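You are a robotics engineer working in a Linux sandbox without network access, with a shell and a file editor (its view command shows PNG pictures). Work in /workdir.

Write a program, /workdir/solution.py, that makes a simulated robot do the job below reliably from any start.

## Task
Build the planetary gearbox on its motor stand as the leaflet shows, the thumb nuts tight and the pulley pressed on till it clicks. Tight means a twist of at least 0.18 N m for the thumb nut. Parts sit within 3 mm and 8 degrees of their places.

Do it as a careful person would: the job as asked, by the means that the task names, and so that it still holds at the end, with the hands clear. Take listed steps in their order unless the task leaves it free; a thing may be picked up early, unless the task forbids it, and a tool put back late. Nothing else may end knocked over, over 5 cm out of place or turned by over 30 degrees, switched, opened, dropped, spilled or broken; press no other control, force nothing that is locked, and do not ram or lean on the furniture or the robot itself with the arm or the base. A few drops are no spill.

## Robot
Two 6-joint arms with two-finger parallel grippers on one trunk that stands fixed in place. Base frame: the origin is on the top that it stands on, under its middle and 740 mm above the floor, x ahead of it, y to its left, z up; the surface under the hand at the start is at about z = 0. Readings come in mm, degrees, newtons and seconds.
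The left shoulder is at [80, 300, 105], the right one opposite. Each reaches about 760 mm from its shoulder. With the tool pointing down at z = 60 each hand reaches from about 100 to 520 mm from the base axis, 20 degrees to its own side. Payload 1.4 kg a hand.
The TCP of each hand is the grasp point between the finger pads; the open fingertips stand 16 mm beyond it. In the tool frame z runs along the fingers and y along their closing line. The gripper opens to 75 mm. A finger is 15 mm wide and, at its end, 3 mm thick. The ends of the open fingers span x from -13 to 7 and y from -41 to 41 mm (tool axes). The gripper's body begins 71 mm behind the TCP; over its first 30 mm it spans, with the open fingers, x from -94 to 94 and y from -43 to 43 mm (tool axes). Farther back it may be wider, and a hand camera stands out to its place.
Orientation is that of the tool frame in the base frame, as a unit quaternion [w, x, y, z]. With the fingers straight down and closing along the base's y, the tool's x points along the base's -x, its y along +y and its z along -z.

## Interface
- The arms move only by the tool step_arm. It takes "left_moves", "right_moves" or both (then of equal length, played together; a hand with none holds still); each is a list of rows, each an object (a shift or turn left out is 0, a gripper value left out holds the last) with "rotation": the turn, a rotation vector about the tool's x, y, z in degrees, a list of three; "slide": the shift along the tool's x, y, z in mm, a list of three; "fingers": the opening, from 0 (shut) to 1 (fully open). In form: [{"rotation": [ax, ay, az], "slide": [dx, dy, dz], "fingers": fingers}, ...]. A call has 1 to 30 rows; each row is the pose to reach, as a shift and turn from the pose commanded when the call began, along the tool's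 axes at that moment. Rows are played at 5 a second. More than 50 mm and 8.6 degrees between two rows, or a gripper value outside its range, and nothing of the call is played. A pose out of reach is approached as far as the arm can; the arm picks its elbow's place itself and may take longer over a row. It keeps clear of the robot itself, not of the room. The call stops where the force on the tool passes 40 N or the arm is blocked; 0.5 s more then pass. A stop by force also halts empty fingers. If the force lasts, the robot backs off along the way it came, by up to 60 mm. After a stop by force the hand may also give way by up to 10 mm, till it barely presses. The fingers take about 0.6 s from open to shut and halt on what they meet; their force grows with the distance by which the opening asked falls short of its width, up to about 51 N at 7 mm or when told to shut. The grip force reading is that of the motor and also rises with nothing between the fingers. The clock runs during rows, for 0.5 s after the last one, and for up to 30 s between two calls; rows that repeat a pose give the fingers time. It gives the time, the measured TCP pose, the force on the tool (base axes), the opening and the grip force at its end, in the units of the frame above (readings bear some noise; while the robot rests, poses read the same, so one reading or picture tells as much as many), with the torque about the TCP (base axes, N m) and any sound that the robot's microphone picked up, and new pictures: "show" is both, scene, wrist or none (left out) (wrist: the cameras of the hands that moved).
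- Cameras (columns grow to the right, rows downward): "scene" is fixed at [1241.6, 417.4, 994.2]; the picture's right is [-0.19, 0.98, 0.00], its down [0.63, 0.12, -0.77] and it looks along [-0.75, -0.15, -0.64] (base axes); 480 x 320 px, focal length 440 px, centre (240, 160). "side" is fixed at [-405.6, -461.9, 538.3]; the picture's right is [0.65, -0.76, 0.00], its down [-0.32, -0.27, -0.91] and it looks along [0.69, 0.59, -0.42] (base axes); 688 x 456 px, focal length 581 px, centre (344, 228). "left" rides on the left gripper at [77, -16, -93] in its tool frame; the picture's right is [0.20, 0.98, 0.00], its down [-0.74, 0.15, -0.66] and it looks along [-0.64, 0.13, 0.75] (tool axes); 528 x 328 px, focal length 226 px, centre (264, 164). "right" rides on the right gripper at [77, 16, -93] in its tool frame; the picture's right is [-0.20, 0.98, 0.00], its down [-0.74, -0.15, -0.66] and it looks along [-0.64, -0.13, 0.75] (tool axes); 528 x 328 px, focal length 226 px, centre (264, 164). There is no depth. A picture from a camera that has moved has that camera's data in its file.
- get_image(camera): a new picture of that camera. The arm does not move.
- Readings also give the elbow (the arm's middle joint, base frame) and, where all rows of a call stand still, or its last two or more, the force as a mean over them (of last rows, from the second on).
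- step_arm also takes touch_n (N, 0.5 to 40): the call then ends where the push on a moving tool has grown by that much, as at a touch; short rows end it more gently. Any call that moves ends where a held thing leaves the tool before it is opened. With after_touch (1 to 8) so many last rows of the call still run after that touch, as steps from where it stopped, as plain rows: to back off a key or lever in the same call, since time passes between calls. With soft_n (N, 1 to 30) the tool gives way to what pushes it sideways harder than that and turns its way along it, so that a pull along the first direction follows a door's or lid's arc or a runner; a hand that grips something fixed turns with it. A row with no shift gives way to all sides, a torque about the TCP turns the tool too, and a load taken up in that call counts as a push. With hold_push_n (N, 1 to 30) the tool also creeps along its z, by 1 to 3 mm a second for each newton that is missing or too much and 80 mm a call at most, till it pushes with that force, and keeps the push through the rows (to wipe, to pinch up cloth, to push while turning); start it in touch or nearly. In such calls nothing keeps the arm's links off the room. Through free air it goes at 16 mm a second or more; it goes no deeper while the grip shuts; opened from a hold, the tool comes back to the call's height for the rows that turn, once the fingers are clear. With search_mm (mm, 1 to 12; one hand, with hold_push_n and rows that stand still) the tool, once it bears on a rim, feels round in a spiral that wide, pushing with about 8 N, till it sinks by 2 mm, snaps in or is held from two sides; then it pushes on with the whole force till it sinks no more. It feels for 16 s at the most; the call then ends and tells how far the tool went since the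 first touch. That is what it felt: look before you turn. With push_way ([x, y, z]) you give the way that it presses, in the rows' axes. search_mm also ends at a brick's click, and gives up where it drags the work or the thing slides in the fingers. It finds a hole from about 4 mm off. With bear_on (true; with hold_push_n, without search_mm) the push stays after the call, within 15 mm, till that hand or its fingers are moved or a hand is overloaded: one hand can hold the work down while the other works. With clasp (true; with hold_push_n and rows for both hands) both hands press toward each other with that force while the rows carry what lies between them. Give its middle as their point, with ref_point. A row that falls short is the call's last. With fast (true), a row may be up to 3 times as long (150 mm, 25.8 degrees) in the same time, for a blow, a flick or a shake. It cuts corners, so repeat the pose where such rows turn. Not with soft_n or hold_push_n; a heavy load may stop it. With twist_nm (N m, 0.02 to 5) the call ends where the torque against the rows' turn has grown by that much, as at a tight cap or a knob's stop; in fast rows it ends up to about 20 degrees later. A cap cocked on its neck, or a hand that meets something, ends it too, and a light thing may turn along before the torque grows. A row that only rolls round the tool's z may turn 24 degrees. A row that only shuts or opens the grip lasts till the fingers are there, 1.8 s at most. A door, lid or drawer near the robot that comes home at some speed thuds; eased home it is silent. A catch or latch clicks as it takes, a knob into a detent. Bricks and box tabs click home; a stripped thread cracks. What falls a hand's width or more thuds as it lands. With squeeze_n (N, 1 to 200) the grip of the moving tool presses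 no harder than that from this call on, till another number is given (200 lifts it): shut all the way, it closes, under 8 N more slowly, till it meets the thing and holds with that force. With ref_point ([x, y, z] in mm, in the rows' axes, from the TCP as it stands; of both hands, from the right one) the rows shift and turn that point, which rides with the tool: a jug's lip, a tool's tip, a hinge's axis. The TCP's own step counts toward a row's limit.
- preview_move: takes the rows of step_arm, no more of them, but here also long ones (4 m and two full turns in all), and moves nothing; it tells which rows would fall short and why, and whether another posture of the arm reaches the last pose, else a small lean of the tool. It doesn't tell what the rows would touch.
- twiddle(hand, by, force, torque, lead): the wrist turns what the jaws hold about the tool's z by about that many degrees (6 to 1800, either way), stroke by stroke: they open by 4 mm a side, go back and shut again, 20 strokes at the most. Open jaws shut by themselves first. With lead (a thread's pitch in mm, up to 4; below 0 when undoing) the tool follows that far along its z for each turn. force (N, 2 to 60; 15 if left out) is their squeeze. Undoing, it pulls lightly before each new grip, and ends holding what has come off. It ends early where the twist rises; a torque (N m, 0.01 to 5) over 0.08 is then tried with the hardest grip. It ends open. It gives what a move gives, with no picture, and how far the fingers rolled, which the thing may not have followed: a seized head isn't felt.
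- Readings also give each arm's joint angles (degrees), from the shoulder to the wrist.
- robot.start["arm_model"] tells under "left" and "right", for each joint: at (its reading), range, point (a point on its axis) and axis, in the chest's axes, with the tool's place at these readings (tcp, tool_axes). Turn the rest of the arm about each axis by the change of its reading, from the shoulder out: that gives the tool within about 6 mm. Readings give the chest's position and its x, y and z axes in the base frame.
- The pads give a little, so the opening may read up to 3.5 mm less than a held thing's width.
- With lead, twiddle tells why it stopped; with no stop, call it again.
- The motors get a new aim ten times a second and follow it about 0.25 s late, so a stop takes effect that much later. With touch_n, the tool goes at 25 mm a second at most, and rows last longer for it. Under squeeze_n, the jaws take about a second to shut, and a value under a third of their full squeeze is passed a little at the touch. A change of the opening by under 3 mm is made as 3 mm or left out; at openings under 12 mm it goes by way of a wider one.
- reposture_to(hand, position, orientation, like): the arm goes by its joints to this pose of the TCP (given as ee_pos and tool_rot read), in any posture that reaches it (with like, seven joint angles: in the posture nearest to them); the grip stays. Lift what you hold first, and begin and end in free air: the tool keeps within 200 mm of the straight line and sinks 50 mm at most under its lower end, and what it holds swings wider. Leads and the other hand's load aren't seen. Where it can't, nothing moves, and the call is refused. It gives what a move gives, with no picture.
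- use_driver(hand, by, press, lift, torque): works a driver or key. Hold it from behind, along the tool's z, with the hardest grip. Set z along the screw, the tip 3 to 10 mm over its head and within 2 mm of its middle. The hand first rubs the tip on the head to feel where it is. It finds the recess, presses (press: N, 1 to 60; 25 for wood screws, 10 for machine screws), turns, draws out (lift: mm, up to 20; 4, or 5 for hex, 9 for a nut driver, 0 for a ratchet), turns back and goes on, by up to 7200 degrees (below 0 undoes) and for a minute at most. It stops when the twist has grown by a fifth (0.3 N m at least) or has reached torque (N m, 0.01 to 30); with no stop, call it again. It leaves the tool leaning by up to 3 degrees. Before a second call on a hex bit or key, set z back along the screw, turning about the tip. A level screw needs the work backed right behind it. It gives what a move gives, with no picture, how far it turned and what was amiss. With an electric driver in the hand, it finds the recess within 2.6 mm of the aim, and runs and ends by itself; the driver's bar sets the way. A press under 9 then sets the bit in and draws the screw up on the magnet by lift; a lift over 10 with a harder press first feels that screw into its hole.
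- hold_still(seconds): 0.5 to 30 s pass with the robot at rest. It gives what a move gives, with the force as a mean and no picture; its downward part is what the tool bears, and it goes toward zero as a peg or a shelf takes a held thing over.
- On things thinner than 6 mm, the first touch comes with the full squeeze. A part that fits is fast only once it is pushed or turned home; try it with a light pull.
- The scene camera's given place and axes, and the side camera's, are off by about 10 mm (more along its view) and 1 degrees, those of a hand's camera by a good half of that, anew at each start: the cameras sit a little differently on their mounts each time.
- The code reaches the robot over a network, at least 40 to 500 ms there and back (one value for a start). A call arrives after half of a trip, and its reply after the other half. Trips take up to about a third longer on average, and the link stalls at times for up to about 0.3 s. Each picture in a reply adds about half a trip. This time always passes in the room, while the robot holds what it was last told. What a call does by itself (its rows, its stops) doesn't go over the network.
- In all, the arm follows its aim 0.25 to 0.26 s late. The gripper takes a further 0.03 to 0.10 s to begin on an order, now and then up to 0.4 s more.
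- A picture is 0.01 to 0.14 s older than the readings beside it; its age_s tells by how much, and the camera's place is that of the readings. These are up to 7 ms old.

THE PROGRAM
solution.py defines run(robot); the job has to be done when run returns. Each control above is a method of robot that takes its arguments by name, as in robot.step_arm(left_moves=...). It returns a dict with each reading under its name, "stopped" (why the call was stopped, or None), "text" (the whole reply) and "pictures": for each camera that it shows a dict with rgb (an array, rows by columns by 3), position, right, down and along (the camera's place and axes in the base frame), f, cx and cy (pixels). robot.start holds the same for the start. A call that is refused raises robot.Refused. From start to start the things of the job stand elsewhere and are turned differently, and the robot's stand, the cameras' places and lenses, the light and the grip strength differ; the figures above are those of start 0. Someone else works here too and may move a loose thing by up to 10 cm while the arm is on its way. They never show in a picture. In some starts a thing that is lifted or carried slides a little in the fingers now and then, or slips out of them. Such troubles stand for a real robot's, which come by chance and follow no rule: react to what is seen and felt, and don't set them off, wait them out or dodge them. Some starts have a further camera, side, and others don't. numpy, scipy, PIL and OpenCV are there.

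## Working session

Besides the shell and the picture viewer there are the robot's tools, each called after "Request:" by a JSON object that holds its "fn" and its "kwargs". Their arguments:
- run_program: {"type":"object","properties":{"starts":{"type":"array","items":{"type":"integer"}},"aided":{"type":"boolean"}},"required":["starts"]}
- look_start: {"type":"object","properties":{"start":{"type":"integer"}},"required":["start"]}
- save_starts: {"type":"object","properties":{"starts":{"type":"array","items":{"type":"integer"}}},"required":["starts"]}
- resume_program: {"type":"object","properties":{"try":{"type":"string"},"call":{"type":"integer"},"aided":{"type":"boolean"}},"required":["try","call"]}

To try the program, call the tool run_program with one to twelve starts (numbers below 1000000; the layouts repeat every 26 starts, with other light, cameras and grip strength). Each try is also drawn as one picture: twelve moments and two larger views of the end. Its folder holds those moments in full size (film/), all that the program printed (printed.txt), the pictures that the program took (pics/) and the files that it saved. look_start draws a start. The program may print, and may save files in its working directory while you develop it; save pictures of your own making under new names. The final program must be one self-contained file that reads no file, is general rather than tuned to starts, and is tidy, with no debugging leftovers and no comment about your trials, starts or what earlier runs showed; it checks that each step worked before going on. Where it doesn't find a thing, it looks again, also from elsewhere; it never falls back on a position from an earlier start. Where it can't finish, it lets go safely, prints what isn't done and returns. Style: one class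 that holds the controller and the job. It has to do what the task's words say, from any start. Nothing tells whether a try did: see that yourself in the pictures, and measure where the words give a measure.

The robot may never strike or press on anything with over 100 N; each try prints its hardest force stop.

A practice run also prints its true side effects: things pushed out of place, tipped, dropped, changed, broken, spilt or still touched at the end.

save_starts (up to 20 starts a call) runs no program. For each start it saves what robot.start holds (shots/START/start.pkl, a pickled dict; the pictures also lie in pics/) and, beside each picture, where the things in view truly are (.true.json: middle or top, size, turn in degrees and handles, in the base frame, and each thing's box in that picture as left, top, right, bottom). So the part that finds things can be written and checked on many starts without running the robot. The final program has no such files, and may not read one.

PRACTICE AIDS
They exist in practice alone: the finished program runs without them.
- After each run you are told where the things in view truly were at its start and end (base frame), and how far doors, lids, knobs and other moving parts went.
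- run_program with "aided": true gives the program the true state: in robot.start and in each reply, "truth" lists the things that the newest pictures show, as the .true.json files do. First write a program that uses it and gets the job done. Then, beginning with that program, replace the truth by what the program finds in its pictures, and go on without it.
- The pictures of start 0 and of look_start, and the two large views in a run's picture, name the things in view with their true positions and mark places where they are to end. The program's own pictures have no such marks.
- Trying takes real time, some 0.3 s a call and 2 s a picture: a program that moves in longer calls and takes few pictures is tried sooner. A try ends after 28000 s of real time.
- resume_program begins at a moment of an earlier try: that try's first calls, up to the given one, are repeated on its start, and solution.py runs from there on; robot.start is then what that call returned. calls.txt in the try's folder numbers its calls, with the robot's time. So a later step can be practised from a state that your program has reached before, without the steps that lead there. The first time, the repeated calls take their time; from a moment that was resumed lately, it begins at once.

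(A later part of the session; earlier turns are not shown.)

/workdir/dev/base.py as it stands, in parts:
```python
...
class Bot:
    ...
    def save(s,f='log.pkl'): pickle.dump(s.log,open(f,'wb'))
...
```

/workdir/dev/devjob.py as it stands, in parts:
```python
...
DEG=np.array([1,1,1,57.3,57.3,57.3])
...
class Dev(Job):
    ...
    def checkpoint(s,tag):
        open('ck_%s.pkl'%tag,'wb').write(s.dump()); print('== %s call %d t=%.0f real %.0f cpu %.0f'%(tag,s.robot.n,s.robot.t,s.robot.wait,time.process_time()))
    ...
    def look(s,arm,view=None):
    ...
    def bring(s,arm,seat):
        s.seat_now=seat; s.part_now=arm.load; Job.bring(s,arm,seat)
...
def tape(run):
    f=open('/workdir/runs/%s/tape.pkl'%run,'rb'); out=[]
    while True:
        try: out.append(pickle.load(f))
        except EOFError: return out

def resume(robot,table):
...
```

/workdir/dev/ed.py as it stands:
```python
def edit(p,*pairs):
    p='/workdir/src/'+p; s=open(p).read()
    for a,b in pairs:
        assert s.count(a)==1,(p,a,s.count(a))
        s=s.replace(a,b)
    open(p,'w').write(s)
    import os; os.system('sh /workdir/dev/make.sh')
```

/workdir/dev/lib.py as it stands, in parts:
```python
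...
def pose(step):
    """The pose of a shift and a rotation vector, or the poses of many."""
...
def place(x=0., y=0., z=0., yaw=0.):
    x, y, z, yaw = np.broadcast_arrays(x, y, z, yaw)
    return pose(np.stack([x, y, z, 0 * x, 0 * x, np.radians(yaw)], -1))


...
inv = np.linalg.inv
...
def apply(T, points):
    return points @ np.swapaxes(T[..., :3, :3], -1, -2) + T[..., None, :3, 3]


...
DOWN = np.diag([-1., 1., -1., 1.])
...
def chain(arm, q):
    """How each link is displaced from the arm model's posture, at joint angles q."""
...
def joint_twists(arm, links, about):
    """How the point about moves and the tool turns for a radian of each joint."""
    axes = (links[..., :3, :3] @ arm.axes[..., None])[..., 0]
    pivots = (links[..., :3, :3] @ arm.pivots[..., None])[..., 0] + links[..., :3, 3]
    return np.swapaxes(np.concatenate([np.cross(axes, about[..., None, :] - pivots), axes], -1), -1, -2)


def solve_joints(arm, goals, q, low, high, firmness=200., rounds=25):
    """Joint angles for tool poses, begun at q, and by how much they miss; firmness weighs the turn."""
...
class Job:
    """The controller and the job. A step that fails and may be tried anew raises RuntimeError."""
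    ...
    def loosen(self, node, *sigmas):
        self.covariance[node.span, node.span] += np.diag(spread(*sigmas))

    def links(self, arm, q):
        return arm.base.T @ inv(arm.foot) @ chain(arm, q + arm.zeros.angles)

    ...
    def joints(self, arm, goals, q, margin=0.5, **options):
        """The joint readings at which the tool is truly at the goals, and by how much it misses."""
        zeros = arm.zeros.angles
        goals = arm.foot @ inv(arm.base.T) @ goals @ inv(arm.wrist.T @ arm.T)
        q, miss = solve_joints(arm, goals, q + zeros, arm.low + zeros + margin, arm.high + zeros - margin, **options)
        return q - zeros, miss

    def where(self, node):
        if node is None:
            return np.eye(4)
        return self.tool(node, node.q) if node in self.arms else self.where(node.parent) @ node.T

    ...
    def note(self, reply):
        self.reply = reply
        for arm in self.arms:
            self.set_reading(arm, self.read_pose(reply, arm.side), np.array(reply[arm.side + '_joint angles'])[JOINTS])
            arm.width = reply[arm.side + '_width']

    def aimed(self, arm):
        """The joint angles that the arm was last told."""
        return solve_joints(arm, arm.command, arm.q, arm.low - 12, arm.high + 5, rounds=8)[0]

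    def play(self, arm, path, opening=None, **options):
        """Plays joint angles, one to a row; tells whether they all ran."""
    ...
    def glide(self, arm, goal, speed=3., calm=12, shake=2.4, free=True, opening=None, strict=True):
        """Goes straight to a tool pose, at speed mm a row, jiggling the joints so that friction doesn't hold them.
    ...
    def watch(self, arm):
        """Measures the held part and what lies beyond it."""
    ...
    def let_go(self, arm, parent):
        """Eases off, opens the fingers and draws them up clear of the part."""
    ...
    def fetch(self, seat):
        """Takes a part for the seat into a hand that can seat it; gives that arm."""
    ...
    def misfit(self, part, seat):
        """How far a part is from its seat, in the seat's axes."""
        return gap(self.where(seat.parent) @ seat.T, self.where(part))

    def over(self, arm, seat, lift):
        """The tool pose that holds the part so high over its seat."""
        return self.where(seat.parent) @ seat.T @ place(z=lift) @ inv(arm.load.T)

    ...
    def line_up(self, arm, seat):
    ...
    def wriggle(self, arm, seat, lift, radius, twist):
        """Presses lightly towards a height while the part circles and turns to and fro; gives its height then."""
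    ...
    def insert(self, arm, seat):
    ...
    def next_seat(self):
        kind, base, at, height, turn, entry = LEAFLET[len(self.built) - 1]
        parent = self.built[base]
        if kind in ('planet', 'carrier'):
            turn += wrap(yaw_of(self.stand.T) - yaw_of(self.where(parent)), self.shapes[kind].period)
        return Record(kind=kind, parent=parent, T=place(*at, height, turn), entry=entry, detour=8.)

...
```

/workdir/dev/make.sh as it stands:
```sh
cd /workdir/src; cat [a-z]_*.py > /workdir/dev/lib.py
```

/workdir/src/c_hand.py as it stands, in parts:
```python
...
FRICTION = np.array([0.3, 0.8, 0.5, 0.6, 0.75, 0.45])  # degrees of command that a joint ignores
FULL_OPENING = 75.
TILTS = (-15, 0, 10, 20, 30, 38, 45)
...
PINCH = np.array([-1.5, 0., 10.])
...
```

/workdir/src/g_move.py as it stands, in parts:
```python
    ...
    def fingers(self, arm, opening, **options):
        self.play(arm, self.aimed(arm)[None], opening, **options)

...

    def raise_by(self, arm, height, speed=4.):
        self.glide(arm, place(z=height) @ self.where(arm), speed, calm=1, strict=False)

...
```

```bash
cd /workdir; cat > dev/stiff.py <<'E'
import sys; sys.path.insert(0,'/workdir/dev')
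from devjob import *
import types
for run,st in ('018_start0',0),('018_start1',1),('015_start1',1):
    start=pickle.load(open('/workdir/shots/%d/start.pkl'%st,'rb'))
    j=Job(types.SimpleNamespace(start=start))
    cmd={a.side:a.read for a in j.arms}; D=[]
    for n,name,k,r in tape(run):
        if name!='step_arm': continue
        j.note(r)
        for a in j.arms:
            rows=k.get(a.side+'_moves')
            if not rows: continue
            cmd[a.side]=cmd[a.side]@pose(np.r_[rows[-1]['slide'],np.radians(rows[-1]['rotation'])])
            if r['stopped'] or any('out of reach' in x for x in r): cmd[a.side]=a.read; continue
            qc=solve_joints(a,cmd[a.side],a.q,a.low-12,a.high+5,rounds=8)[0]
            J=joint_twists(a,chain(a,a.q),a.read[:3,3]); J[:3]/=1000
            tau=J.T@np.r_[r[a.side+'_ft_force'],r[a.side+'_moment']]
            D.append(np.r_[qc-a.q,tau,a.q,a.side=='left'])
    D=np.array(D); print(run,len(D))
    for side in 1,0:
        E=D[D[:,-1]==side]
        if len(E)<15: continue
        d=np.diff(E,axis=0); near=np.abs(d[:,12:18]).max(1)<8; d=d[near]
        for i in range(6):
            x,y=d[:,i],d[:,6+i]; print(side,i,len(x),'k %.3f  inv %.3f'%(-(x@y)/(x@x),-(y@y)/(x@y)),'sd dq %.2f sd tau %.2f  mean dq %.2f tau %.2f'%(x.std(),y.std(),E[:,i].mean(),E[:,6+i].mean()))
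E
python3 dev/stiff.py
```

```text
018_start0 103
1 0 17 k -0.362  inv -9.943 sd dq 0.14 sd tau 0.26  mean dq -0.00 tau -0.04
1 1 17 k 0.131  inv 6.398 sd dq 0.45 sd tau 0.41  mean dq 0.01 tau 0.05
1 2 17 k 0.527  inv 9.794 sd dq 0.36 sd tau 0.82  mean dq -0.10 tau 0.07
1 3 17 k 0.210  inv 5.038 sd dq 0.41 sd tau 0.42  mean dq 0.02 tau 0.14
1 4 17 k 0.108  inv 2.878 sd dq 0.24 sd tau 0.13  mean dq 0.15 tau 0.02
1 5 17 k 0.040  inv 0.822 sd dq 0.31 sd tau 0.06  mean dq 0.10 tau -0.01
0 0 53 k 0.420  inv 10.661 sd dq 0.13 sd tau 0.28  mean dq -0.06 tau -0.05
0 1 53 k -0.174  inv -5.571 sd dq 0.48 sd tau 0.47  mean dq -0.20 tau 0.02
0 2 53 k 1.276  inv 7.010 sd dq 0.35 sd tau 1.03  mean dq -0.13 tau -0.15
0 3 53 k -0.591  inv -10.632 sd dq 0.27 sd tau 0.68  mean dq 0.08 tau -0.13
0 4 53 k -0.043  inv -4.056 sd dq 0.29 sd tau 0.12  mean dq 0.04 tau 0.02
0 5 53 k 0.102  inv 0.649 sd dq 0.27 sd tau 0.07  mean dq -0.05 tau -0.02
018_start1 85
1 0 66 k -0.100  inv -28.018 sd dq 0.14 sd tau 0.24  mean dq -0.03 tau -0.03
1 1 66 k 0.007  inv 168.288 sd dq 0.33 sd tau 0.34  mean dq -0.04 tau 0.11
1 2 66 k 1.510  inv 3.824 sd dq 0.35 sd tau 0.85  mean dq -0.13 tau 0.27
1 3 66 k -0.532  inv -4.571 sd dq 0.35 sd tau 0.55  mean dq 0.08 tau 0.16
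1 4 66 k 0.094  inv 3.459 sd dq 0.27 sd tau 0.15  mean dq 0.12 tau 0.01
1 5 66 k 0.062  inv 1.233 sd dq 0.24 sd tau 0.07  mean dq 0.03 tau -0.01
015_start1 16
1 0 14 k -0.251  inv -2.395 sd dq 0.41 sd tau 0.32  mean dq -71.89 tau 0.04
1 1 14 k 0.177  inv 9.562 sd dq 0.30 sd tau 0.48  mean dq 5.52 tau 0.03
1 2 14 k 1.158  inv 6.905 sd dq 0.30 sd tau 0.86  mean dq -4.60 tau -0.07
1 3 14 k -0.364  inv -11.068 sd dq 0.22 sd tau 0.45  mean dq 4.36 tau -0.08
1 4 14 k 0.108  inv 7.262 sd dq 0.20 sd tau 0.18  mean dq 8.51 tau -0.01
1 5 14 k 0.041  inv 1.004 sd dq 0.47 sd tau 0.09  mean dq 8.81 tau -0.02
```

```bash
cd /workdir; touch dev/TAPE; cat > solution.py <<'E'
import sys; sys.path.insert(0,'/workdir/dev')
from devjob import *
def run(robot):
    j=Dev(robot)
    for arm in j.arms:
        s=arm.side
        def tell(tag):
            r=j.reply; J=joint_twists(arm,chain(arm,arm.q),arm.read[:3,3]); J[:3]/=1000
            tau=J.T@np.r_[r[s+'_ft_force'],r[s+'_moment']]; dq=j.aimed(arm)-arm.q
            print(tag,'t%.0f'%j.robot.t,arm.read[:3,3].round(1),r[s+'_ft_force'],r[s+'_moment'],'dq',dq,'tau',tau); D.append(np.r_[dq,tau])
        D=[]
        T=j.where(arm); T=place(*T[:2,3],30)@DOWN
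        j.glide(arm,T,speed=8,opening=0); j.glide(arm,T); tell('free')
        for d in 20,30,40,50:
            j.glide(arm,place(z=-d)@T,calm=6,free=False); tell('down %d'%d)
        q0=j.aimed(arm)
        for i in range(6):
            for sg in 1,-1:
                j.play(arm,np.array([q0+sg*np.eye(6)[i]*[0.8,1.5,1.5,2,2,2][i]]*2)); tell('j%d'%i)
        np.save('D_%s.npy'%s,D)
        j.glide(arm,place(z=-8)@T,calm=6); tell('up')
        r=j.robot.step_arm(**{s+'_moves':[{}]*20},hold_push_n=25); j.note(r); tell('hold_push'); print(r['text'][-300:])
E
```

```text
(no output)
```

Request:
{"fn": "run_program", "kwargs": {"starts": [1]}}

```text
start 1: the program ran to its end; ended at 85 s after 40 calls; force stops 0; side effects: none; picture: runs/029_start1/film.png
truly, at the start (base frame, mm): gearbox motor stand middle [331.0, 153.0, 61.0], turned 114.0 degrees; planet carrier middle [253.0, 536.0, 12.0], turned 26.0 degrees; sun gear middle [206.0, 160.0, 7.0], turned 91.0 degrees; planet gear middle [135.0, -35.0, 7.0], turned -115.0 degrees; planet gear middle [149.0, -220.0, 7.0], turned -5.0 degrees; planet gear middle [449.0, -128.0, 7.0], turned 22.0 degrees; ring gear middle [473.0, 332.0, 12.0], turned -104.0 degrees; geared carrier plate middle [418.0, 656.0, 12.0], turned -168.0 degrees; planet carrier middle [386.0, 472.0, 12.0], turned 170.0 degrees; planet gear middle [325.0, 299.0, 7.0], turned -119.0 degrees; planet gear middle [121.0, 42.0, 7.0], turned -85.0 degrees; planet gear middle [494.0, -19.0, 7.0], turned -109.0 degrees; ring gear middle [257.0, 397.0, 12.0], turned -179.0 degrees; output plate middle [244.0, 664.0, 18.0], turned 148.0 degrees; gearbox cover middle [385.0, -25.0, 7.0], turned -87.0 degrees; ball bearing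 middle [49.0, -90.0, 5.0], turned -70.0 degrees
truly, at the end (base frame, mm): gearbox motor stand middle [331.0, 153.0, 61.0], turned 114.0 degrees; planet carrier middle [253.0, 536.0, 12.0], turned 26.0 degrees; sun gear middle [206.0, 160.0, 7.0], turned 91.0 degrees; planet gear middle [135.0, -35.0, 7.0], turned -115.0 degrees; planet gear middle [149.0, -220.0, 7.0], turned -5.0 degrees; planet gear middle [449.0, -128.0, 7.0], turned 22.0 degrees; ring gear middle [472.0, 333.0, 12.0], turned -104.0 degrees; geared carrier plate middle [418.0, 656.0, 12.0], turned -168.0 degrees; planet carrier middle [386.0, 472.0, 12.0], turned 170.0 degrees; planet gear middle [121.0, 42.0, 7.0], turned -85.0 degrees; planet gear middle [494.0, -19.0, 7.0], turned -109.0 degrees; ring gear middle [257.0, 397.0, 12.0], turned -179.0 degrees; output plate middle [244.0, 664.0, 18.0], turned 148.0 degrees; gearbox cover middle [385.0, -25.0, 7.0], turned -87.0 degrees; ball bearing middle [49.0, -90.0, 5.0], turned -70.0 degrees; thumb nut middle [282.0, -133.0, 7.0], turned 178.0 degrees
] dq [-0.11  3.86  2.5  -4.99 -0.02  0.01] tau [ 0.03 -5.33 -3.27  0.82 -0.   -0.03]
j0 t64 [ 400.5 -292.8   13.7] [2.3, -1.0, 16.6] [0.15, 0.23, -0.02] dq [ 0.44  3.93  2.46 -4.91 -0.02 -0.02] tau [-0.38 -5.3  -3.83  0.3   0.01 -0.02]
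j0 t65 [ 400.3 -295.1   13.9] [2.1, 1.9, 17.6] [-0.06, 0.27, 0.03] dq [-0.76  4.1   2.27 -4.77 -0.02 -0.08] tau [ 0.67 -5.56 -3.95  0.41 -0.27  0.05]
j1 t66 [ 400.3 -293.7   12.9] [-1.8, -0.3, 20.8] [0.08, 0.13, -0.02] dq [-0.2   5.42  2.29 -4.72 -0.02 -0.09] tau [-0.11 -6.37 -3.43  1.35 -0.05  0.01]
j1 t67 [ 400.5 -293.5   14.3] [5.7, -0.7, 14.8] [0.04, 0.27, 0.03] dq [-0.24  2.8   2.11 -4.58 -0.03 -0.01] tau [-0.25 -4.99 -4.57 -0.57  0.08 -0.06]
j2 t68 [ 400.  -293.5   13.4] [4.6, -0.8, 20.6] [0.03, 0.2, -0.01] dq [-0.25  4.33  3.34 -4.34 -0.03 -0.02] tau [-0.31 -6.81 -5.44 -0.16  0.1  -0.03]
j2 t69 [ 400.5 -293.8   13.8] [-5.3, -0.8, 13.8] [0.01, 0.01, 0.0] dq [-0.19  4.16  0.69 -4.62 -0.03 -0.07] tau [-0.24 -3.93 -1.03  1.8   0.1  -0.03]
j3 t70 [ 400.  -293.7   13.7] [0.6, -0.1, 15.1] [-0.05, 0.12, 0.01] dq [-0.21  4.15  2.16 -2.7  -0.02  0.02] tau [-0.03 -4.77 -3.1   0.54  0.06 -0.02]
j3 t71 [ 400.6 -294.6   13.5] [0.1, -0.4, 17.2] [0.0, 0.09, 0.01] dq [-0.07  4.12  2.18 -6.57 -0.02  0.05] tau [-0.13 -5.43 -3.39  0.7   0.06 -0.03]
j4 t72 [ 400.3 -295.2   13.6] [-0.8, 1.0, 16.7] [0.02, 0.17, -0.03] dq [-0.06  4.18  2.1  -4.57  1.75 -0.06] tau [ 0.31 -5.11 -2.92  0.97 -0.19  0.07]
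j4 t73 [ 400.5 -293.1   13.7] [-1.6, -0.3, 15.5] [-0.05, 0.06, -0.06] dq [-0.15  4.15  2.17 -4.6  -1.68  0.07] tau [-0.15 -4.76 -2.53  1.02  0.07  0.05]
j5 t74 [ 400.2 -294.    13.3] [-1.2, 0.5, 16.8] [-0.04, 0.15, 0.06] dq [-0.07  4.18  2.03 -4.49 -0.16  0.79] tau [ 0.24 -5.12 -2.83  1.06 -0.07 -0.04]
j5 t75 [ 400.4 -294.4   13.4] [-1.1, 0.5, 14.5] [-0.04, 0.19, -0.08] dq [-0.07  4.15  2.1  -4.53  0.34 -0.81] tau [ 0.1  -4.36 -2.36  0.99 -0.06  0.11]
up t80 [ 399.1 -294.6   22.3] [1.7, 0.0, -0.2] [0.01, 0.03, 0.0] dq [ 0.01 -0.07  0.15 -0.2   0.12  0.01] tau [-0.01 -0.05 -0.47 -0.39 -0.01  0.  ]
hold_push t85 [ 400.1 -294.5   12.5] [2.2, 0.1, 24.4] [0.01, 0.27, 0.03] dq [-0.02  0.41 -2.67  3.63  0.1  -0.02] tau [ 0.05 -7.75 -5.31  0.67 -0.05 -0.02]
width: 0.0
right_grip_force: 44.5
right_joint angles: [0.8, 27.3, 0.0, 96.4, 54.9, 89.9, 0.8]
right_elbow: [200.9, -297.9, 340.1]
right joints allow a turn about the tool's z of: [120.0, -120.0]
chest position: [0.0, -0.0, 105.0]
chest axes: [[1.0, 0.0, 0.0007], [0.0, 1.0, 0.0], [-0.0007, 0.0, 1.0]]
```

```bash
cd /workdir; rm dev/TAPE; cat runs/029_start1/printed.txt | cut -c1-220
```

```text
free t10 [394.5 293.2  29. ] [0.8, 0.1, -1.5] [-0.03, 0.0, -0.06] dq [-0.01 -0.02 -0.03 -0.02  0.05 -0.04] tau [ 0.02  0.41  0.04 -0.26 -0.01 -0.06]
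down 20 t14 [396.4 295.2  15.5] [-5.0, 0.5, 1.3] [0.01, -0.04, 0.04] dq [ 0.13  0.61  0.47 -0.74 -0.    0.02] tau [-0.18 -0.    1.33  1.22  0.08  0.02]
down 30 t16 [396.6 294.7  15.1] [-1.9, -0.8, 7.4] [-0.05, -0.03, -0.02] dq [ 0.04  1.96  0.87 -1.8  -0.01  0.04] tau [ 0.3  -2.2  -0.88  0.72 -0.19  0.02]
down 40 t19 [396.5 294.6  14.8] [-1.0, 0.4, 12.2] [-0.06, -0.02, -0.02] dq [ 0.08  2.83  1.93 -3.72  0.1   0.07] tau [-0.11 -3.79 -2.11  0.71 -0.01 -0.04]
down 50 t21 [396.4 295.4  14.5] [-1.6, -0.3, 17.5] [0.05, 0.04, 0.02] dq [ 0.12  4.08  2.48 -5.19 -0.13 -0.11] tau [ 0.09 -5.35 -2.92  1.09 -0.01  0.03]
j0 t22 [396.3 293.6  14.4] [0.6, 1.6, 18.2] [-0.08, 0.12, 0.06] dq [ 0.61  4.08  2.45 -5.16 -0.14 -0.08] tau [-0.6  -5.69 -3.69  0.68  0.18 -0.01]
j0 t24 [396.1 296.   14.6] [-1.1, -0.7, 17.7] [-0.05, 0.12, -0.03] dq [-0.46  4.15  2.4  -5.17  0.1  -0.12] tau [ 0.27 -5.38 -3.05  1.06 -0.19  0.  ]
j1 t24 [396.3 294.8  14.2] [-2.1, 0.6, 22.3] [-0.1, -0.04, 0.01] dq [ 0.12  5.47  2.55 -5.26  0.1   0.  ] tau [-0.2  -6.9  -3.78  1.33 -0.03 -0.01]
j1 t26 [396.6 295.   14.7] [2.5, 0.7, 14.9] [0.02, 0.11, 0.03] dq [ 0.21  2.87  2.15 -4.8   0.21 -0.02] tau [-0.28 -4.83 -3.69  0.06  0.12  0.  ]
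j2 t27 [396.1 294.8  14.3] [1.6, 0.3, 20.3] [-0.05, 0.09, -0.01] dq [ 0.13  4.44  3.45 -4.67  0.09 -0.1 ] tau [-0.1  -6.47 -4.5   0.45 -0.02 -0.02]
j2 t28 [396.6 294.5  14.5] [-5.2, 0.2, 14.4] [-0.07, -0.06, 0.02] dq [ 0.07  3.83  1.32 -5.5   0.1  -0.04] tau [-0.06 -4.15 -1.22  1.76 -0.06  0.01]
j3 t29 [396.1 294.9  14.6] [3.0, -0.8, 18.3] [0.02, 0.09, 0.03] dq [ 0.12  3.83  2.82 -3.62  0.1   0.12] tau [ 0.22 -5.97 -4.51  0.09 -0.12  0.07]
j3 t30 [396.8 294.9  14.6] [0.3, 0.8, 18.5] [0.02, 0.06, 0.04] dq [ 0.07  3.9   2.76 -7.4  -0.02  0.07] tau [-0.31 -5.83 -3.71  0.71  0.14  0.  ]
j4 t31 [396.4 295.9  14.4] [-3.4, -0.9, 16.8] [-0.11, 0.02, 0.0] dq [ 0.18  3.86  2.75 -5.46  1.87  0.07] tau [ 0.32 -4.99 -2.2   1.49 -0.27  0.04]
j4 t32 [396.4 293.5  14.6] [-1.8, 0.8, 18.7] [0.03, 0.06, 0.02] dq [ 0.01  3.98  2.64 -5.35 -1.67  0.  ] tau [-0.28 -5.69 -3.06  1.22  0.13 -0.01]
j5 t33 [396.3 294.1  14.5] [0.1, 0.9, 16.6] [-0.09, 0.1, -0.05] dq [ 0.09  3.89  2.73 -5.47 -0.03  0.83] tau [-0.25 -5.16 -3.22  0.73  0.03 -0.09]
j5 t34 [396.3 294.5  14.5] [0.1, 0.1, 17.8] [-0.04, 0.08, 0.08] dq [ 0.08  3.89  2.73 -5.47  0.45 -0.78] tau [-0.11 -5.56 -3.48  0.75 -0.04  0.08]
up t39 [396.  294.6  22.1] [1.5, 0.6, -0.8] [0.03, 0.01, -0.01] dq [-0.05 -0.04  0.08 -0.04 -0.11  0.18] tau [-0.2   0.14 -0.31 -0.38  0.13 -0.04]
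hold_push t43 [397.1 294.6  13.6] [2.5, -0.1, 25.4] [0.0, 0.15, 0.02] dq [-0.    0.3  -2.24  3.21 -0.02  0.23] tau [ 0.   -8.13 -5.71  0.53 -0.02  0.02]
75.0
right_grip_force: 0.2
right_joint angles: [0.5, 26.0, 0.0, 73.7, 81.3, 89.2, -0.5]
right_elbow: [196.0, -299.0, 342.1]
left joints allow a turn about the tool's z of: [120.0, -120.0]
chest position: [0.0, -0.0, 105.0]
chest axes: [[1.0, 0.0, 0.0003], [0.0, 1.0, 0.0003], [-0.0003, -0.0003, 1.0]]
free t52 [ 399.4 -295.    28. ] [-1.4, 0.4, -0.5] [-0.02, -0.03, -0.02] dq [ 0.   -0.08  0.01  0.02  0.    0.02] tau [ 0.12  0.24  0.5   0.28 -0.05  0.04]
down 20 t55 [ 400.3 -294.    15.5] [-2.6, 0.9, 0.3] [-0.02, -0.08, -0.02] dq [-0.04  0.71  0.35 -0.48  0.22 -0.04] tau [ 0.3   0.06  0.7   0.56 -0.13  0.06]
down 30 t58 [ 400.7 -293.8   14.9] [2.1, -0.4, 6.7] [0.03, 0.02, -0.05] dq [-0.08  1.89  0.92 -1.66  0.21  0.03] tau [-0.2  -2.32 -1.99 -0.22  0.03  0.03]
down 40 t60 [ 400.5 -294.1   14.4] [-0.9, 0.0, 11.3] [0.02, 0.01, -0.01] dq [-0.02  2.86  1.78 -3.37  0.21 -0.03] tau [-0.   -3.53 -1.95  0.66 -0.04  0.01]
down 50 t63 [ 400.3 -294.3   13.5] [0.1, 0.0, 17.2] [-0.01, 0.19, 0.03] dq [-0.11  3.86  2.5  -4.99 -0.02  0.01] tau [ 0.03 -5.33 -3.27  0.82 -0.   -0.03]
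j0 t64 [ 400.5 -292.8   13.7] [2.3, -1.0, 16.6] [0.15, 0.23, -0.02] dq [ 0.44  3.93  2.46 -4.91 -0.02 -0.02] tau [-0.38 -5.3  -3.83  0.3   0.01 -0.02]
j0 t65 [ 400.3 -295.1   13.9] [2.1, 1.9, 17.6] [-0.06, 0.27, 0.03] dq [-0.76  4.1   2.27 -4.77 -0.02 -0.08] tau [ 0.67 -5.56 -3.95  0.41 -0.27  0.05]
j1 t66 [ 400.3 -293.7   12.9] [-1.8, -0.3, 20.8] [0.08, 0.13, -0.02] dq [-0.2   5.42  2.29 -4.72 -0.02 -0.09] tau [-0.11 -6.37 -3.43  1.35 -0.05  0.01]
j1 t67 [ 400.5 -293.5   14.3] [5.7, -0.7, 14.8] [0.04, 0.27, 0.03] dq [-0.24  2.8   2.11 -4.58 -0.03 -0.01] tau [-0.25 -4.99 -4.57 -0.57  0.08 -0.06]
j2 t68 [ 400.  -293.5   13.4] [4.6, -0.8, 20.6] [0.03, 0.2, -0.01] dq [-0.25  4.33  3.34 -4.34 -0.03 -0.02] tau [-0.31 -6.81 -5.44 -0.16  0.1  -0.03]
j2 t69 [ 400.5 -293.8   13.8] [-5.3, -0.8, 13.8] [0.01, 0.01, 0.0] dq [-0.19  4.16  0.69 -4.62 -0.03 -0.07] tau [-0.24 -3.93 -1.03  1.8   0.1  -0.03]
j3 t70 [ 400.  -293.7   13.7] [0.6, -0.1, 15.1] [-0.05, 0.12, 0.01] dq [-0.21  4.15  2.16 -2.7  -0.02  0.02] tau [-0.03 -4.77 -3.1   0.54  0.06 -0.02]
j3 t71 [ 400.6 -294.6   13.5] [0.1, -0.4, 17.2] [0.0, 0.09, 0.01] dq [-0.07  4.12  2.18 -6.57 -0.02  0.05] tau [-0.13 -5.43 -3.39  0.7   0.06 -0.03]
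j4 t72 [ 400.3 -295.2   13.6] [-0.8, 1.0, 16.7] [0.02, 0.17, -0.03] dq [-0.06  4.18  2.1  -4.57  1.75 -0.06] tau [ 0.31 -5.11 -2.92  0.97 -0.19  0.07]
j4 t73 [ 400.5 -293.1   13.7] [-1.6, -0.3, 15.5] [-0.05, 0.06, -0.06] dq [-0.15  4.15  2.17 -4.6  -1.68  0.07] tau [-0.15 -4.76 -2.53  1.02  0.07  0.05]
j5 t74 [ 400.2 -294.    13.3] [-1.2, 0.5, 16.8] [-0.04, 0.15, 0.06] dq [-0.07  4.18  2.03 -4.49 -0.16  0.79] tau [ 0.24 -5.12 -2.83  1.06 -0.07 -0.04]
j5 t75 [ 400.4 -294.4   13.4] [-1.1, 0.5, 14.5] [-0.04, 0.19, -0.08] dq [-0.07  4.15  2.1  -4.53  0.34 -0.81] tau [ 0.1  -4.36 -2.36  0.99 -0.06  0.11]
up t80 [ 399.1 -294.6   22.3] [1.7, 0.0, -0.2] [0.01, 0.03, 0.0] dq [ 0.01 -0.07  0.15 -0.2   0.12  0.01] tau [-0.01 -0.05 -0.47 -0.39 -0.01  0.  ]
hold_push t85 [ 400.1 -294.5   12.5] [2.2, 0.1, 24.4] [0.01, 0.27, 0.03] dq [-0.02  0.41 -2.67  3.63  0.1  -0.02] tau [ 0.05 -7.75 -5.31  0.67 -0.05 -0.02]
width: 0.0
right_grip_force: 44.5
right_joint angles: [0.8, 27.3, 0.0, 96.4, 54.9, 89.9, 0.8]
right_elbow: [200.9, -297.9, 340.1]
right joints allow a turn about the tool's z of: [120.0, -120.0]
chest position: [0.0, -0.0, 105.0]
chest axes: [[1.0, 0.0, 0.0007], [0.0, 1.0, 0.0], [-0.0007, 0.0, 1.0]]
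```

```bash
cd /workdir; python3 - <<'E'
import sys; sys.path.insert(0,'/workdir/dev')
from ed import edit
edit('c_hand.py',("FULL_OPENING = 75.","STIFFNESS = np.array([80, 80, 80, 10, 10, 10]) * 1000.  # N mm a radian\nFULL_OPENING = 75."))
edit('g_move.py',("    def raise_by(self","""    def pushing(self, arm, force):
        \"\"\"What to add to the joints' commands for the fingertips to push straight down with this force.\"\"\"
        J = joint_twists(arm, self.links(arm, arm.q), apply(self.where(arm), PINCH[None])[0])
        return np.degrees(-force * J[2] / STIFFNESS)

    def raise_by(self"""))
E
cat > solution.py <<'E'
import sys; sys.path.insert(0,'/workdir/dev')
from devjob import *
def run(robot):
    j=resume(robot,{1:(28,'nut_ready')})
    try:
        seat=j.seat_now; part=j.part_now; part.shape=j.shapes['nut']; arm=j.arms[0]; plan=j.plan_now
        def tell(tag,what='nut'):
            r=j.reply; tr=j.robot.truth; s=arm.side
            print('#%d t%.1f r%.0f'%(j.robot.n,j.robot.t,j.robot.wait),tag,j.misfit(part,seat)*DEG,r[s+'_ft_force'],r[s+'_moment'],arm.width,[(t['centre'],t['yaw'],t['tilt']) for t in tr if (what in t['name'] and t['centre'][2]>50) or 'stand' in t['name']])
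        for force,twist,angle in (10,0.27,30),(10,0.18,15),(25,0.5,45):
            q=arm.q.copy(); push=j.pushing(arm,force)
            j.play(arm,np.array([q]),0); q=arm.q.copy()
            j.play(arm,np.array([q+push/2,q+push]),0); tell('pressed')
            A=j.where(seat.parent)@seat.T
            goals=A@place(yaw=-np.arange(3,angle+1,3))@inv(A)@j.where(arm)
            j.play(arm,j.joints(arm,goals,arm.q)[0]+push,twist_nm=twist); tell('twist')
        j.play(arm,np.array([arm.q]*2)); j.fingers(arm,39.5); j.raise_by(arm,30); j.loosen(j.stand,3,3,0,0,0,4); j.look(arm); tell('open')
        j.built+=[part,part,part]
        j.checkpoint('17')
        seat=j.next_seat(); arm=j.fetch(seat); part=arm.load; j.bring(arm,seat); j.line_up(arm,seat); j.checkpoint('bearing_over')
        for lift in 19,11,4:
            j.glide(arm,j.over(arm,seat,lift),speed=1.5,calm=6,free=False); tell('glide %d'%lift,'bearing')
            if j.misfit(part,seat)[2]>max(lift+2.5,6.5): j.wriggle(arm,seat,lift,1.2,3); tell('wriggle','bearing')
        j.watch(arm); tell('seen','bearing')
        j.let_go(arm,seat.parent); j.loosen(part,0.3,0.3,4,1,1,0); j.look(arm); tell('free','bearing')
        j.checkpoint('bearing_free')
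    except Exception: traceback.print_exc(file=sys.stdout,limit=-3); j.checkpoint('fail')
E
```

```text
(no output)
```

Request:
{"fn": "resume_program", "kwargs": {"try": "028_start1", "call": 574, "aided": true}}

```text
start 1: the program ran to its end; ended at 1204 s after 13 calls; force stops 0; side effects: none; picture: runs/030_start1/film.png
truly, at the start (base frame, mm): gearbox motor stand middle [331.0, 153.0, 61.0], turned 114.0 degrees; planet carrier middle [253.0, 536.0, 12.0], turned 26.0 degrees; sun gear middle [206.0, 160.0, 7.0], turned 91.0 degrees; planet gear middle [135.0, -35.0, 7.0], turned -115.0 degrees; planet gear middle [149.0, -220.0, 7.0], turned -5.0 degrees; planet gear middle [449.0, -128.0, 7.0], turned 22.0 degrees; ring gear middle [473.0, 332.0, 12.0], turned -104.0 degrees; geared carrier plate middle [418.0, 656.0, 12.0], turned -168.0 degrees; planet carrier middle [386.0, 472.0, 12.0], turned 170.0 degrees; planet gear middle [325.0, 299.0, 7.0], turned -119.0 degrees; planet gear middle [121.0, 42.0, 7.0], turned -85.0 degrees; planet gear middle [494.0, -19.0, 7.0], turned -109.0 degrees; ring gear middle [257.0, 397.0, 12.0], turned -179.0 degrees; output plate middle [244.0, 664.0, 18.0], turned 148.0 degrees; gearbox cover middle [385.0, -25.0, 7.0], turned -87.0 degrees; ball bearing middle [49.0, -90.0, 5.0], turned -70.0 degrees
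truly, at the end (base frame, mm): gearbox motor stand middle [337.0, 156.0, 61.0], turned 112.0 degrees; planet gear middle [362.0, 162.0, 91.0], turned 144.0 degrees; planet gear middle [323.0, 194.0, 91.0], turned 83.0 degrees; ring gear middle [335.0, 160.0, 93.0], turned 112.0 degrees; planet carrier middle [330.0, 173.0, 91.0], turned 111.0 degrees; planet gear middle [314.0, 142.0, 91.0], turned -36.0 degrees; ring gear middle [326.0, 166.0, 68.0], turned -8.0 degrees; output plate middle [329.0, 160.0, 116.0], turned -129.0 degrees; gearbox cover middle [337.0, 170.0, 112.0], turned -128.0 degrees; ball bearing middle [49.0, -90.0, 5.0], turned -70.0 degrees; thumb nut middle [282.0, -133.0, 7.0], turned 178.0 degrees; thumb nut middle [455.0, -248.0, 7.0], turned -80.0 degrees; thumb nut middle [369.0, 211.0, 117.0], turned 156.0 degrees; belt pulley middle [356.0, -220.0, 9.0], turned 90.0 degrees; leaflet middle [655.0, 400.0, 133.0], turned -90.0 degrees
#576 t1186.2 r44 pressed [ -1.69   0.07   0.61  -0.74  -1.03 179.26] [5.8, -1.9, 12.6] [0.23, 0.13, 0.03] 24.1 [([337.0, 156.0, 61.0], 112.0, 0), ([369.0, 211.0, 117.0], -175.0, 0)]
   #577 t=1188 step_arm {'stopped': 'stopped in row 4 (left hand): the torque grew by the amount asked; the commanded pose is now the measured one', 'stopped in row 4 (left hand)': 'the torque grew by the amount asked; the commanded pose is now the measured one'}
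#577 t1188.4 r105 twist [ -1.69   0.07   0.61  -0.74  -1.03 179.26] [0.4, 0.3, -0.4] [-0.07, 0.2, 0.02] 24.1 [([337.0, 156.0, 61.0], 112.0, 0), ([369.0, 211.0, 117.0], 178.0, 0)]
#579 t1190.2 r148 pressed [ -1.69   0.07   0.61  -0.74  -1.03 179.26] [0.2, -1.2, 12.8] [-0.07, -0.15, 0.13] 24.1 [([337.0, 156.0, 61.0], 112.0, 0), ([369.0, 211.0, 117.0], 178.0, 0)]
   #580 t=1191 step_arm {'stopped': 'stopped in row 3 (left hand): the torque grew by the amount asked; the commanded pose is now the measured one', 'stopped in row 3 (left hand)': 'the torque grew by the amount asked; the commanded pose is now the measured one'}
#580 t1191.4 r179 twist [ -1.69   0.07   0.61  -0.74  -1.03 179.26] [0.3, 1.0, -1.0] [-0.22, 0.06, -0.03] 24.1 [([337.0, 156.0, 61.0], 112.0, 0), ([369.0, 211.0, 117.0], 176.0, 0)]
#582 t1193.3 r223 pressed [ -1.69   0.07   0.61  -0.74  -1.03 179.26] [-0.8, -1.3, 22.9] [-0.1, -0.34, 0.12] 24.1 [([337.0, 156.0, 61.0], 112.0, 0), ([369.0, 211.0, 117.0], 176.0, 0)]
#583 t1199.3 r399 twist [ -1.69   0.07   0.61  -0.74  -1.03 179.26] [-1.4, 0.6, 22.5] [-0.37, -0.15, 0.46] 23.7 [([337.0, 156.0, 61.0], 112.0, 0), ([369.0, 211.0, 117.0], 156.0, 0)]
   look 194 BAD ['planet 0.33 c1.00 s1 e0.2 x1.5']
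#587 t1204.0 r444 open [ -1.71   0.07   0.69  -0.76  -1.08 178.59] [3.6, -1.9, 1.8] [0.06, -0.02, 0.05] 39.7 [([337.0, 156.0, 61.0], 112.0, 0), ([369.0, 211.0, 117.0], 156.0, 0)]
== 17 call 587 t=1204 real 444 cpu 3
Traceback (most recent call last):
  File "solution.py", line 20, in run
    seat=j.next_seat(); arm=j.fetch(seat); part=arm.load; j.bring(arm,seat); j.line_up(arm,seat); j.checkpoint('bearing_over')
                            ~~~~~~~^^^^^^
  File "/workdir/dev/lib.py", line 1467, in fetch
    self.weigh_seat(seat)
    ~~~~~~~~~~~~~~~^^^^^^
  File "/workdir/dev/lib.py", line 1328, in weigh_seat
    raise RuntimeError('the seat of the %s is out of reach' % seat.kind)
RuntimeError: the seat of the bearing is out of reach
== fail call 587 t=1204 real 444 cpu 4
```

```bash
cd /workdir; cat runs/030_start1/printed.txt | cut -c1-260
```

```text
#576 t1186.2 r44 pressed [ -1.69   0.07   0.61  -0.74  -1.03 179.26] [5.8, -1.9, 12.6] [0.23, 0.13, 0.03] 24.1 [([337.0, 156.0, 61.0], 112.0, 0), ([369.0, 211.0, 117.0], -175.0, 0)]
   #577 t=1188 step_arm {'stopped': 'stopped in row 4 (left hand): the torque grew by the amount asked; the commanded pose is now the measured one', 'stopped in row 4 (left hand)': 'the torque grew by the amount asked; the commanded pose is now the measured on
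#577 t1188.4 r105 twist [ -1.69   0.07   0.61  -0.74  -1.03 179.26] [0.4, 0.3, -0.4] [-0.07, 0.2, 0.02] 24.1 [([337.0, 156.0, 61.0], 112.0, 0), ([369.0, 211.0, 117.0], 178.0, 0)]
#579 t1190.2 r148 pressed [ -1.69   0.07   0.61  -0.74  -1.03 179.26] [0.2, -1.2, 12.8] [-0.07, -0.15, 0.13] 24.1 [([337.0, 156.0, 61.0], 112.0, 0), ([369.0, 211.0, 117.0], 178.0, 0)]
   #580 t=1191 step_arm {'stopped': 'stopped in row 3 (left hand): the torque grew by the amount asked; the commanded pose is now the measured one', 'stopped in row 3 (left hand)': 'the torque grew by the amount asked; the commanded pose is now the measured on
#580 t1191.4 r179 twist [ -1.69   0.07   0.61  -0.74  -1.03 179.26] [0.3, 1.0, -1.0] [-0.22, 0.06, -0.03] 24.1 [([337.0, 156.0, 61.0], 112.0, 0), ([369.0, 211.0, 117.0], 176.0, 0)]
#582 t1193.3 r223 pressed [ -1.69   0.07   0.61  -0.74  -1.03 179.26] [-0.8, -1.3, 22.9] [-0.1, -0.34, 0.12] 24.1 [([337.0, 156.0, 61.0], 112.0, 0), ([369.0, 211.0, 117.0], 176.0, 0)]
#583 t1199.3 r399 twist [ -1.69   0.07   0.61  -0.74  -1.03 179.26] [-1.4, 0.6, 22.5] [-0.37, -0.15, 0.46] 23.7 [([337.0, 156.0, 61.0], 112.0, 0), ([369.0, 211.0, 117.0], 156.0, 0)]
   look 194 BAD ['planet 0.33 c1.00 s1 e0.2 x1.5']
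#587 t1204.0 r444 open [ -1.71   0.07   0.69  -0.76  -1.08 178.59] [3.6, -1.9, 1.8] [0.06, -0.02, 0.05] 39.7 [([337.0, 156.0, 61.0], 112.0, 0), ([369.0, 211.0, 117.0], 156.0, 0)]
== 17 call 587 t=1204 real 444 cpu 3
Traceback (most recent call last):
  File "solution.py", line 20, in run
    seat=j.next_seat(); arm=j.fetch(seat); part=arm.load; j.bring(arm,seat); j.line_up(arm,seat); j.checkpoint('bearing_over')
                            ~~~~~~~^^^^^^
  File "/workdir/dev/lib.py", line 1467, in fetch
    self.weigh_seat(seat)
    ~~~~~~~~~~~~~~~^^^^^^
  File "/workdir/dev/lib.py", line 1328, in weigh_seat
    raise RuntimeError('the seat of the %s is out of reach' % seat.kind)
RuntimeError: the seat of the bearing is out of reach
== fail call 587 t=1204 real 444 cpu 4
```

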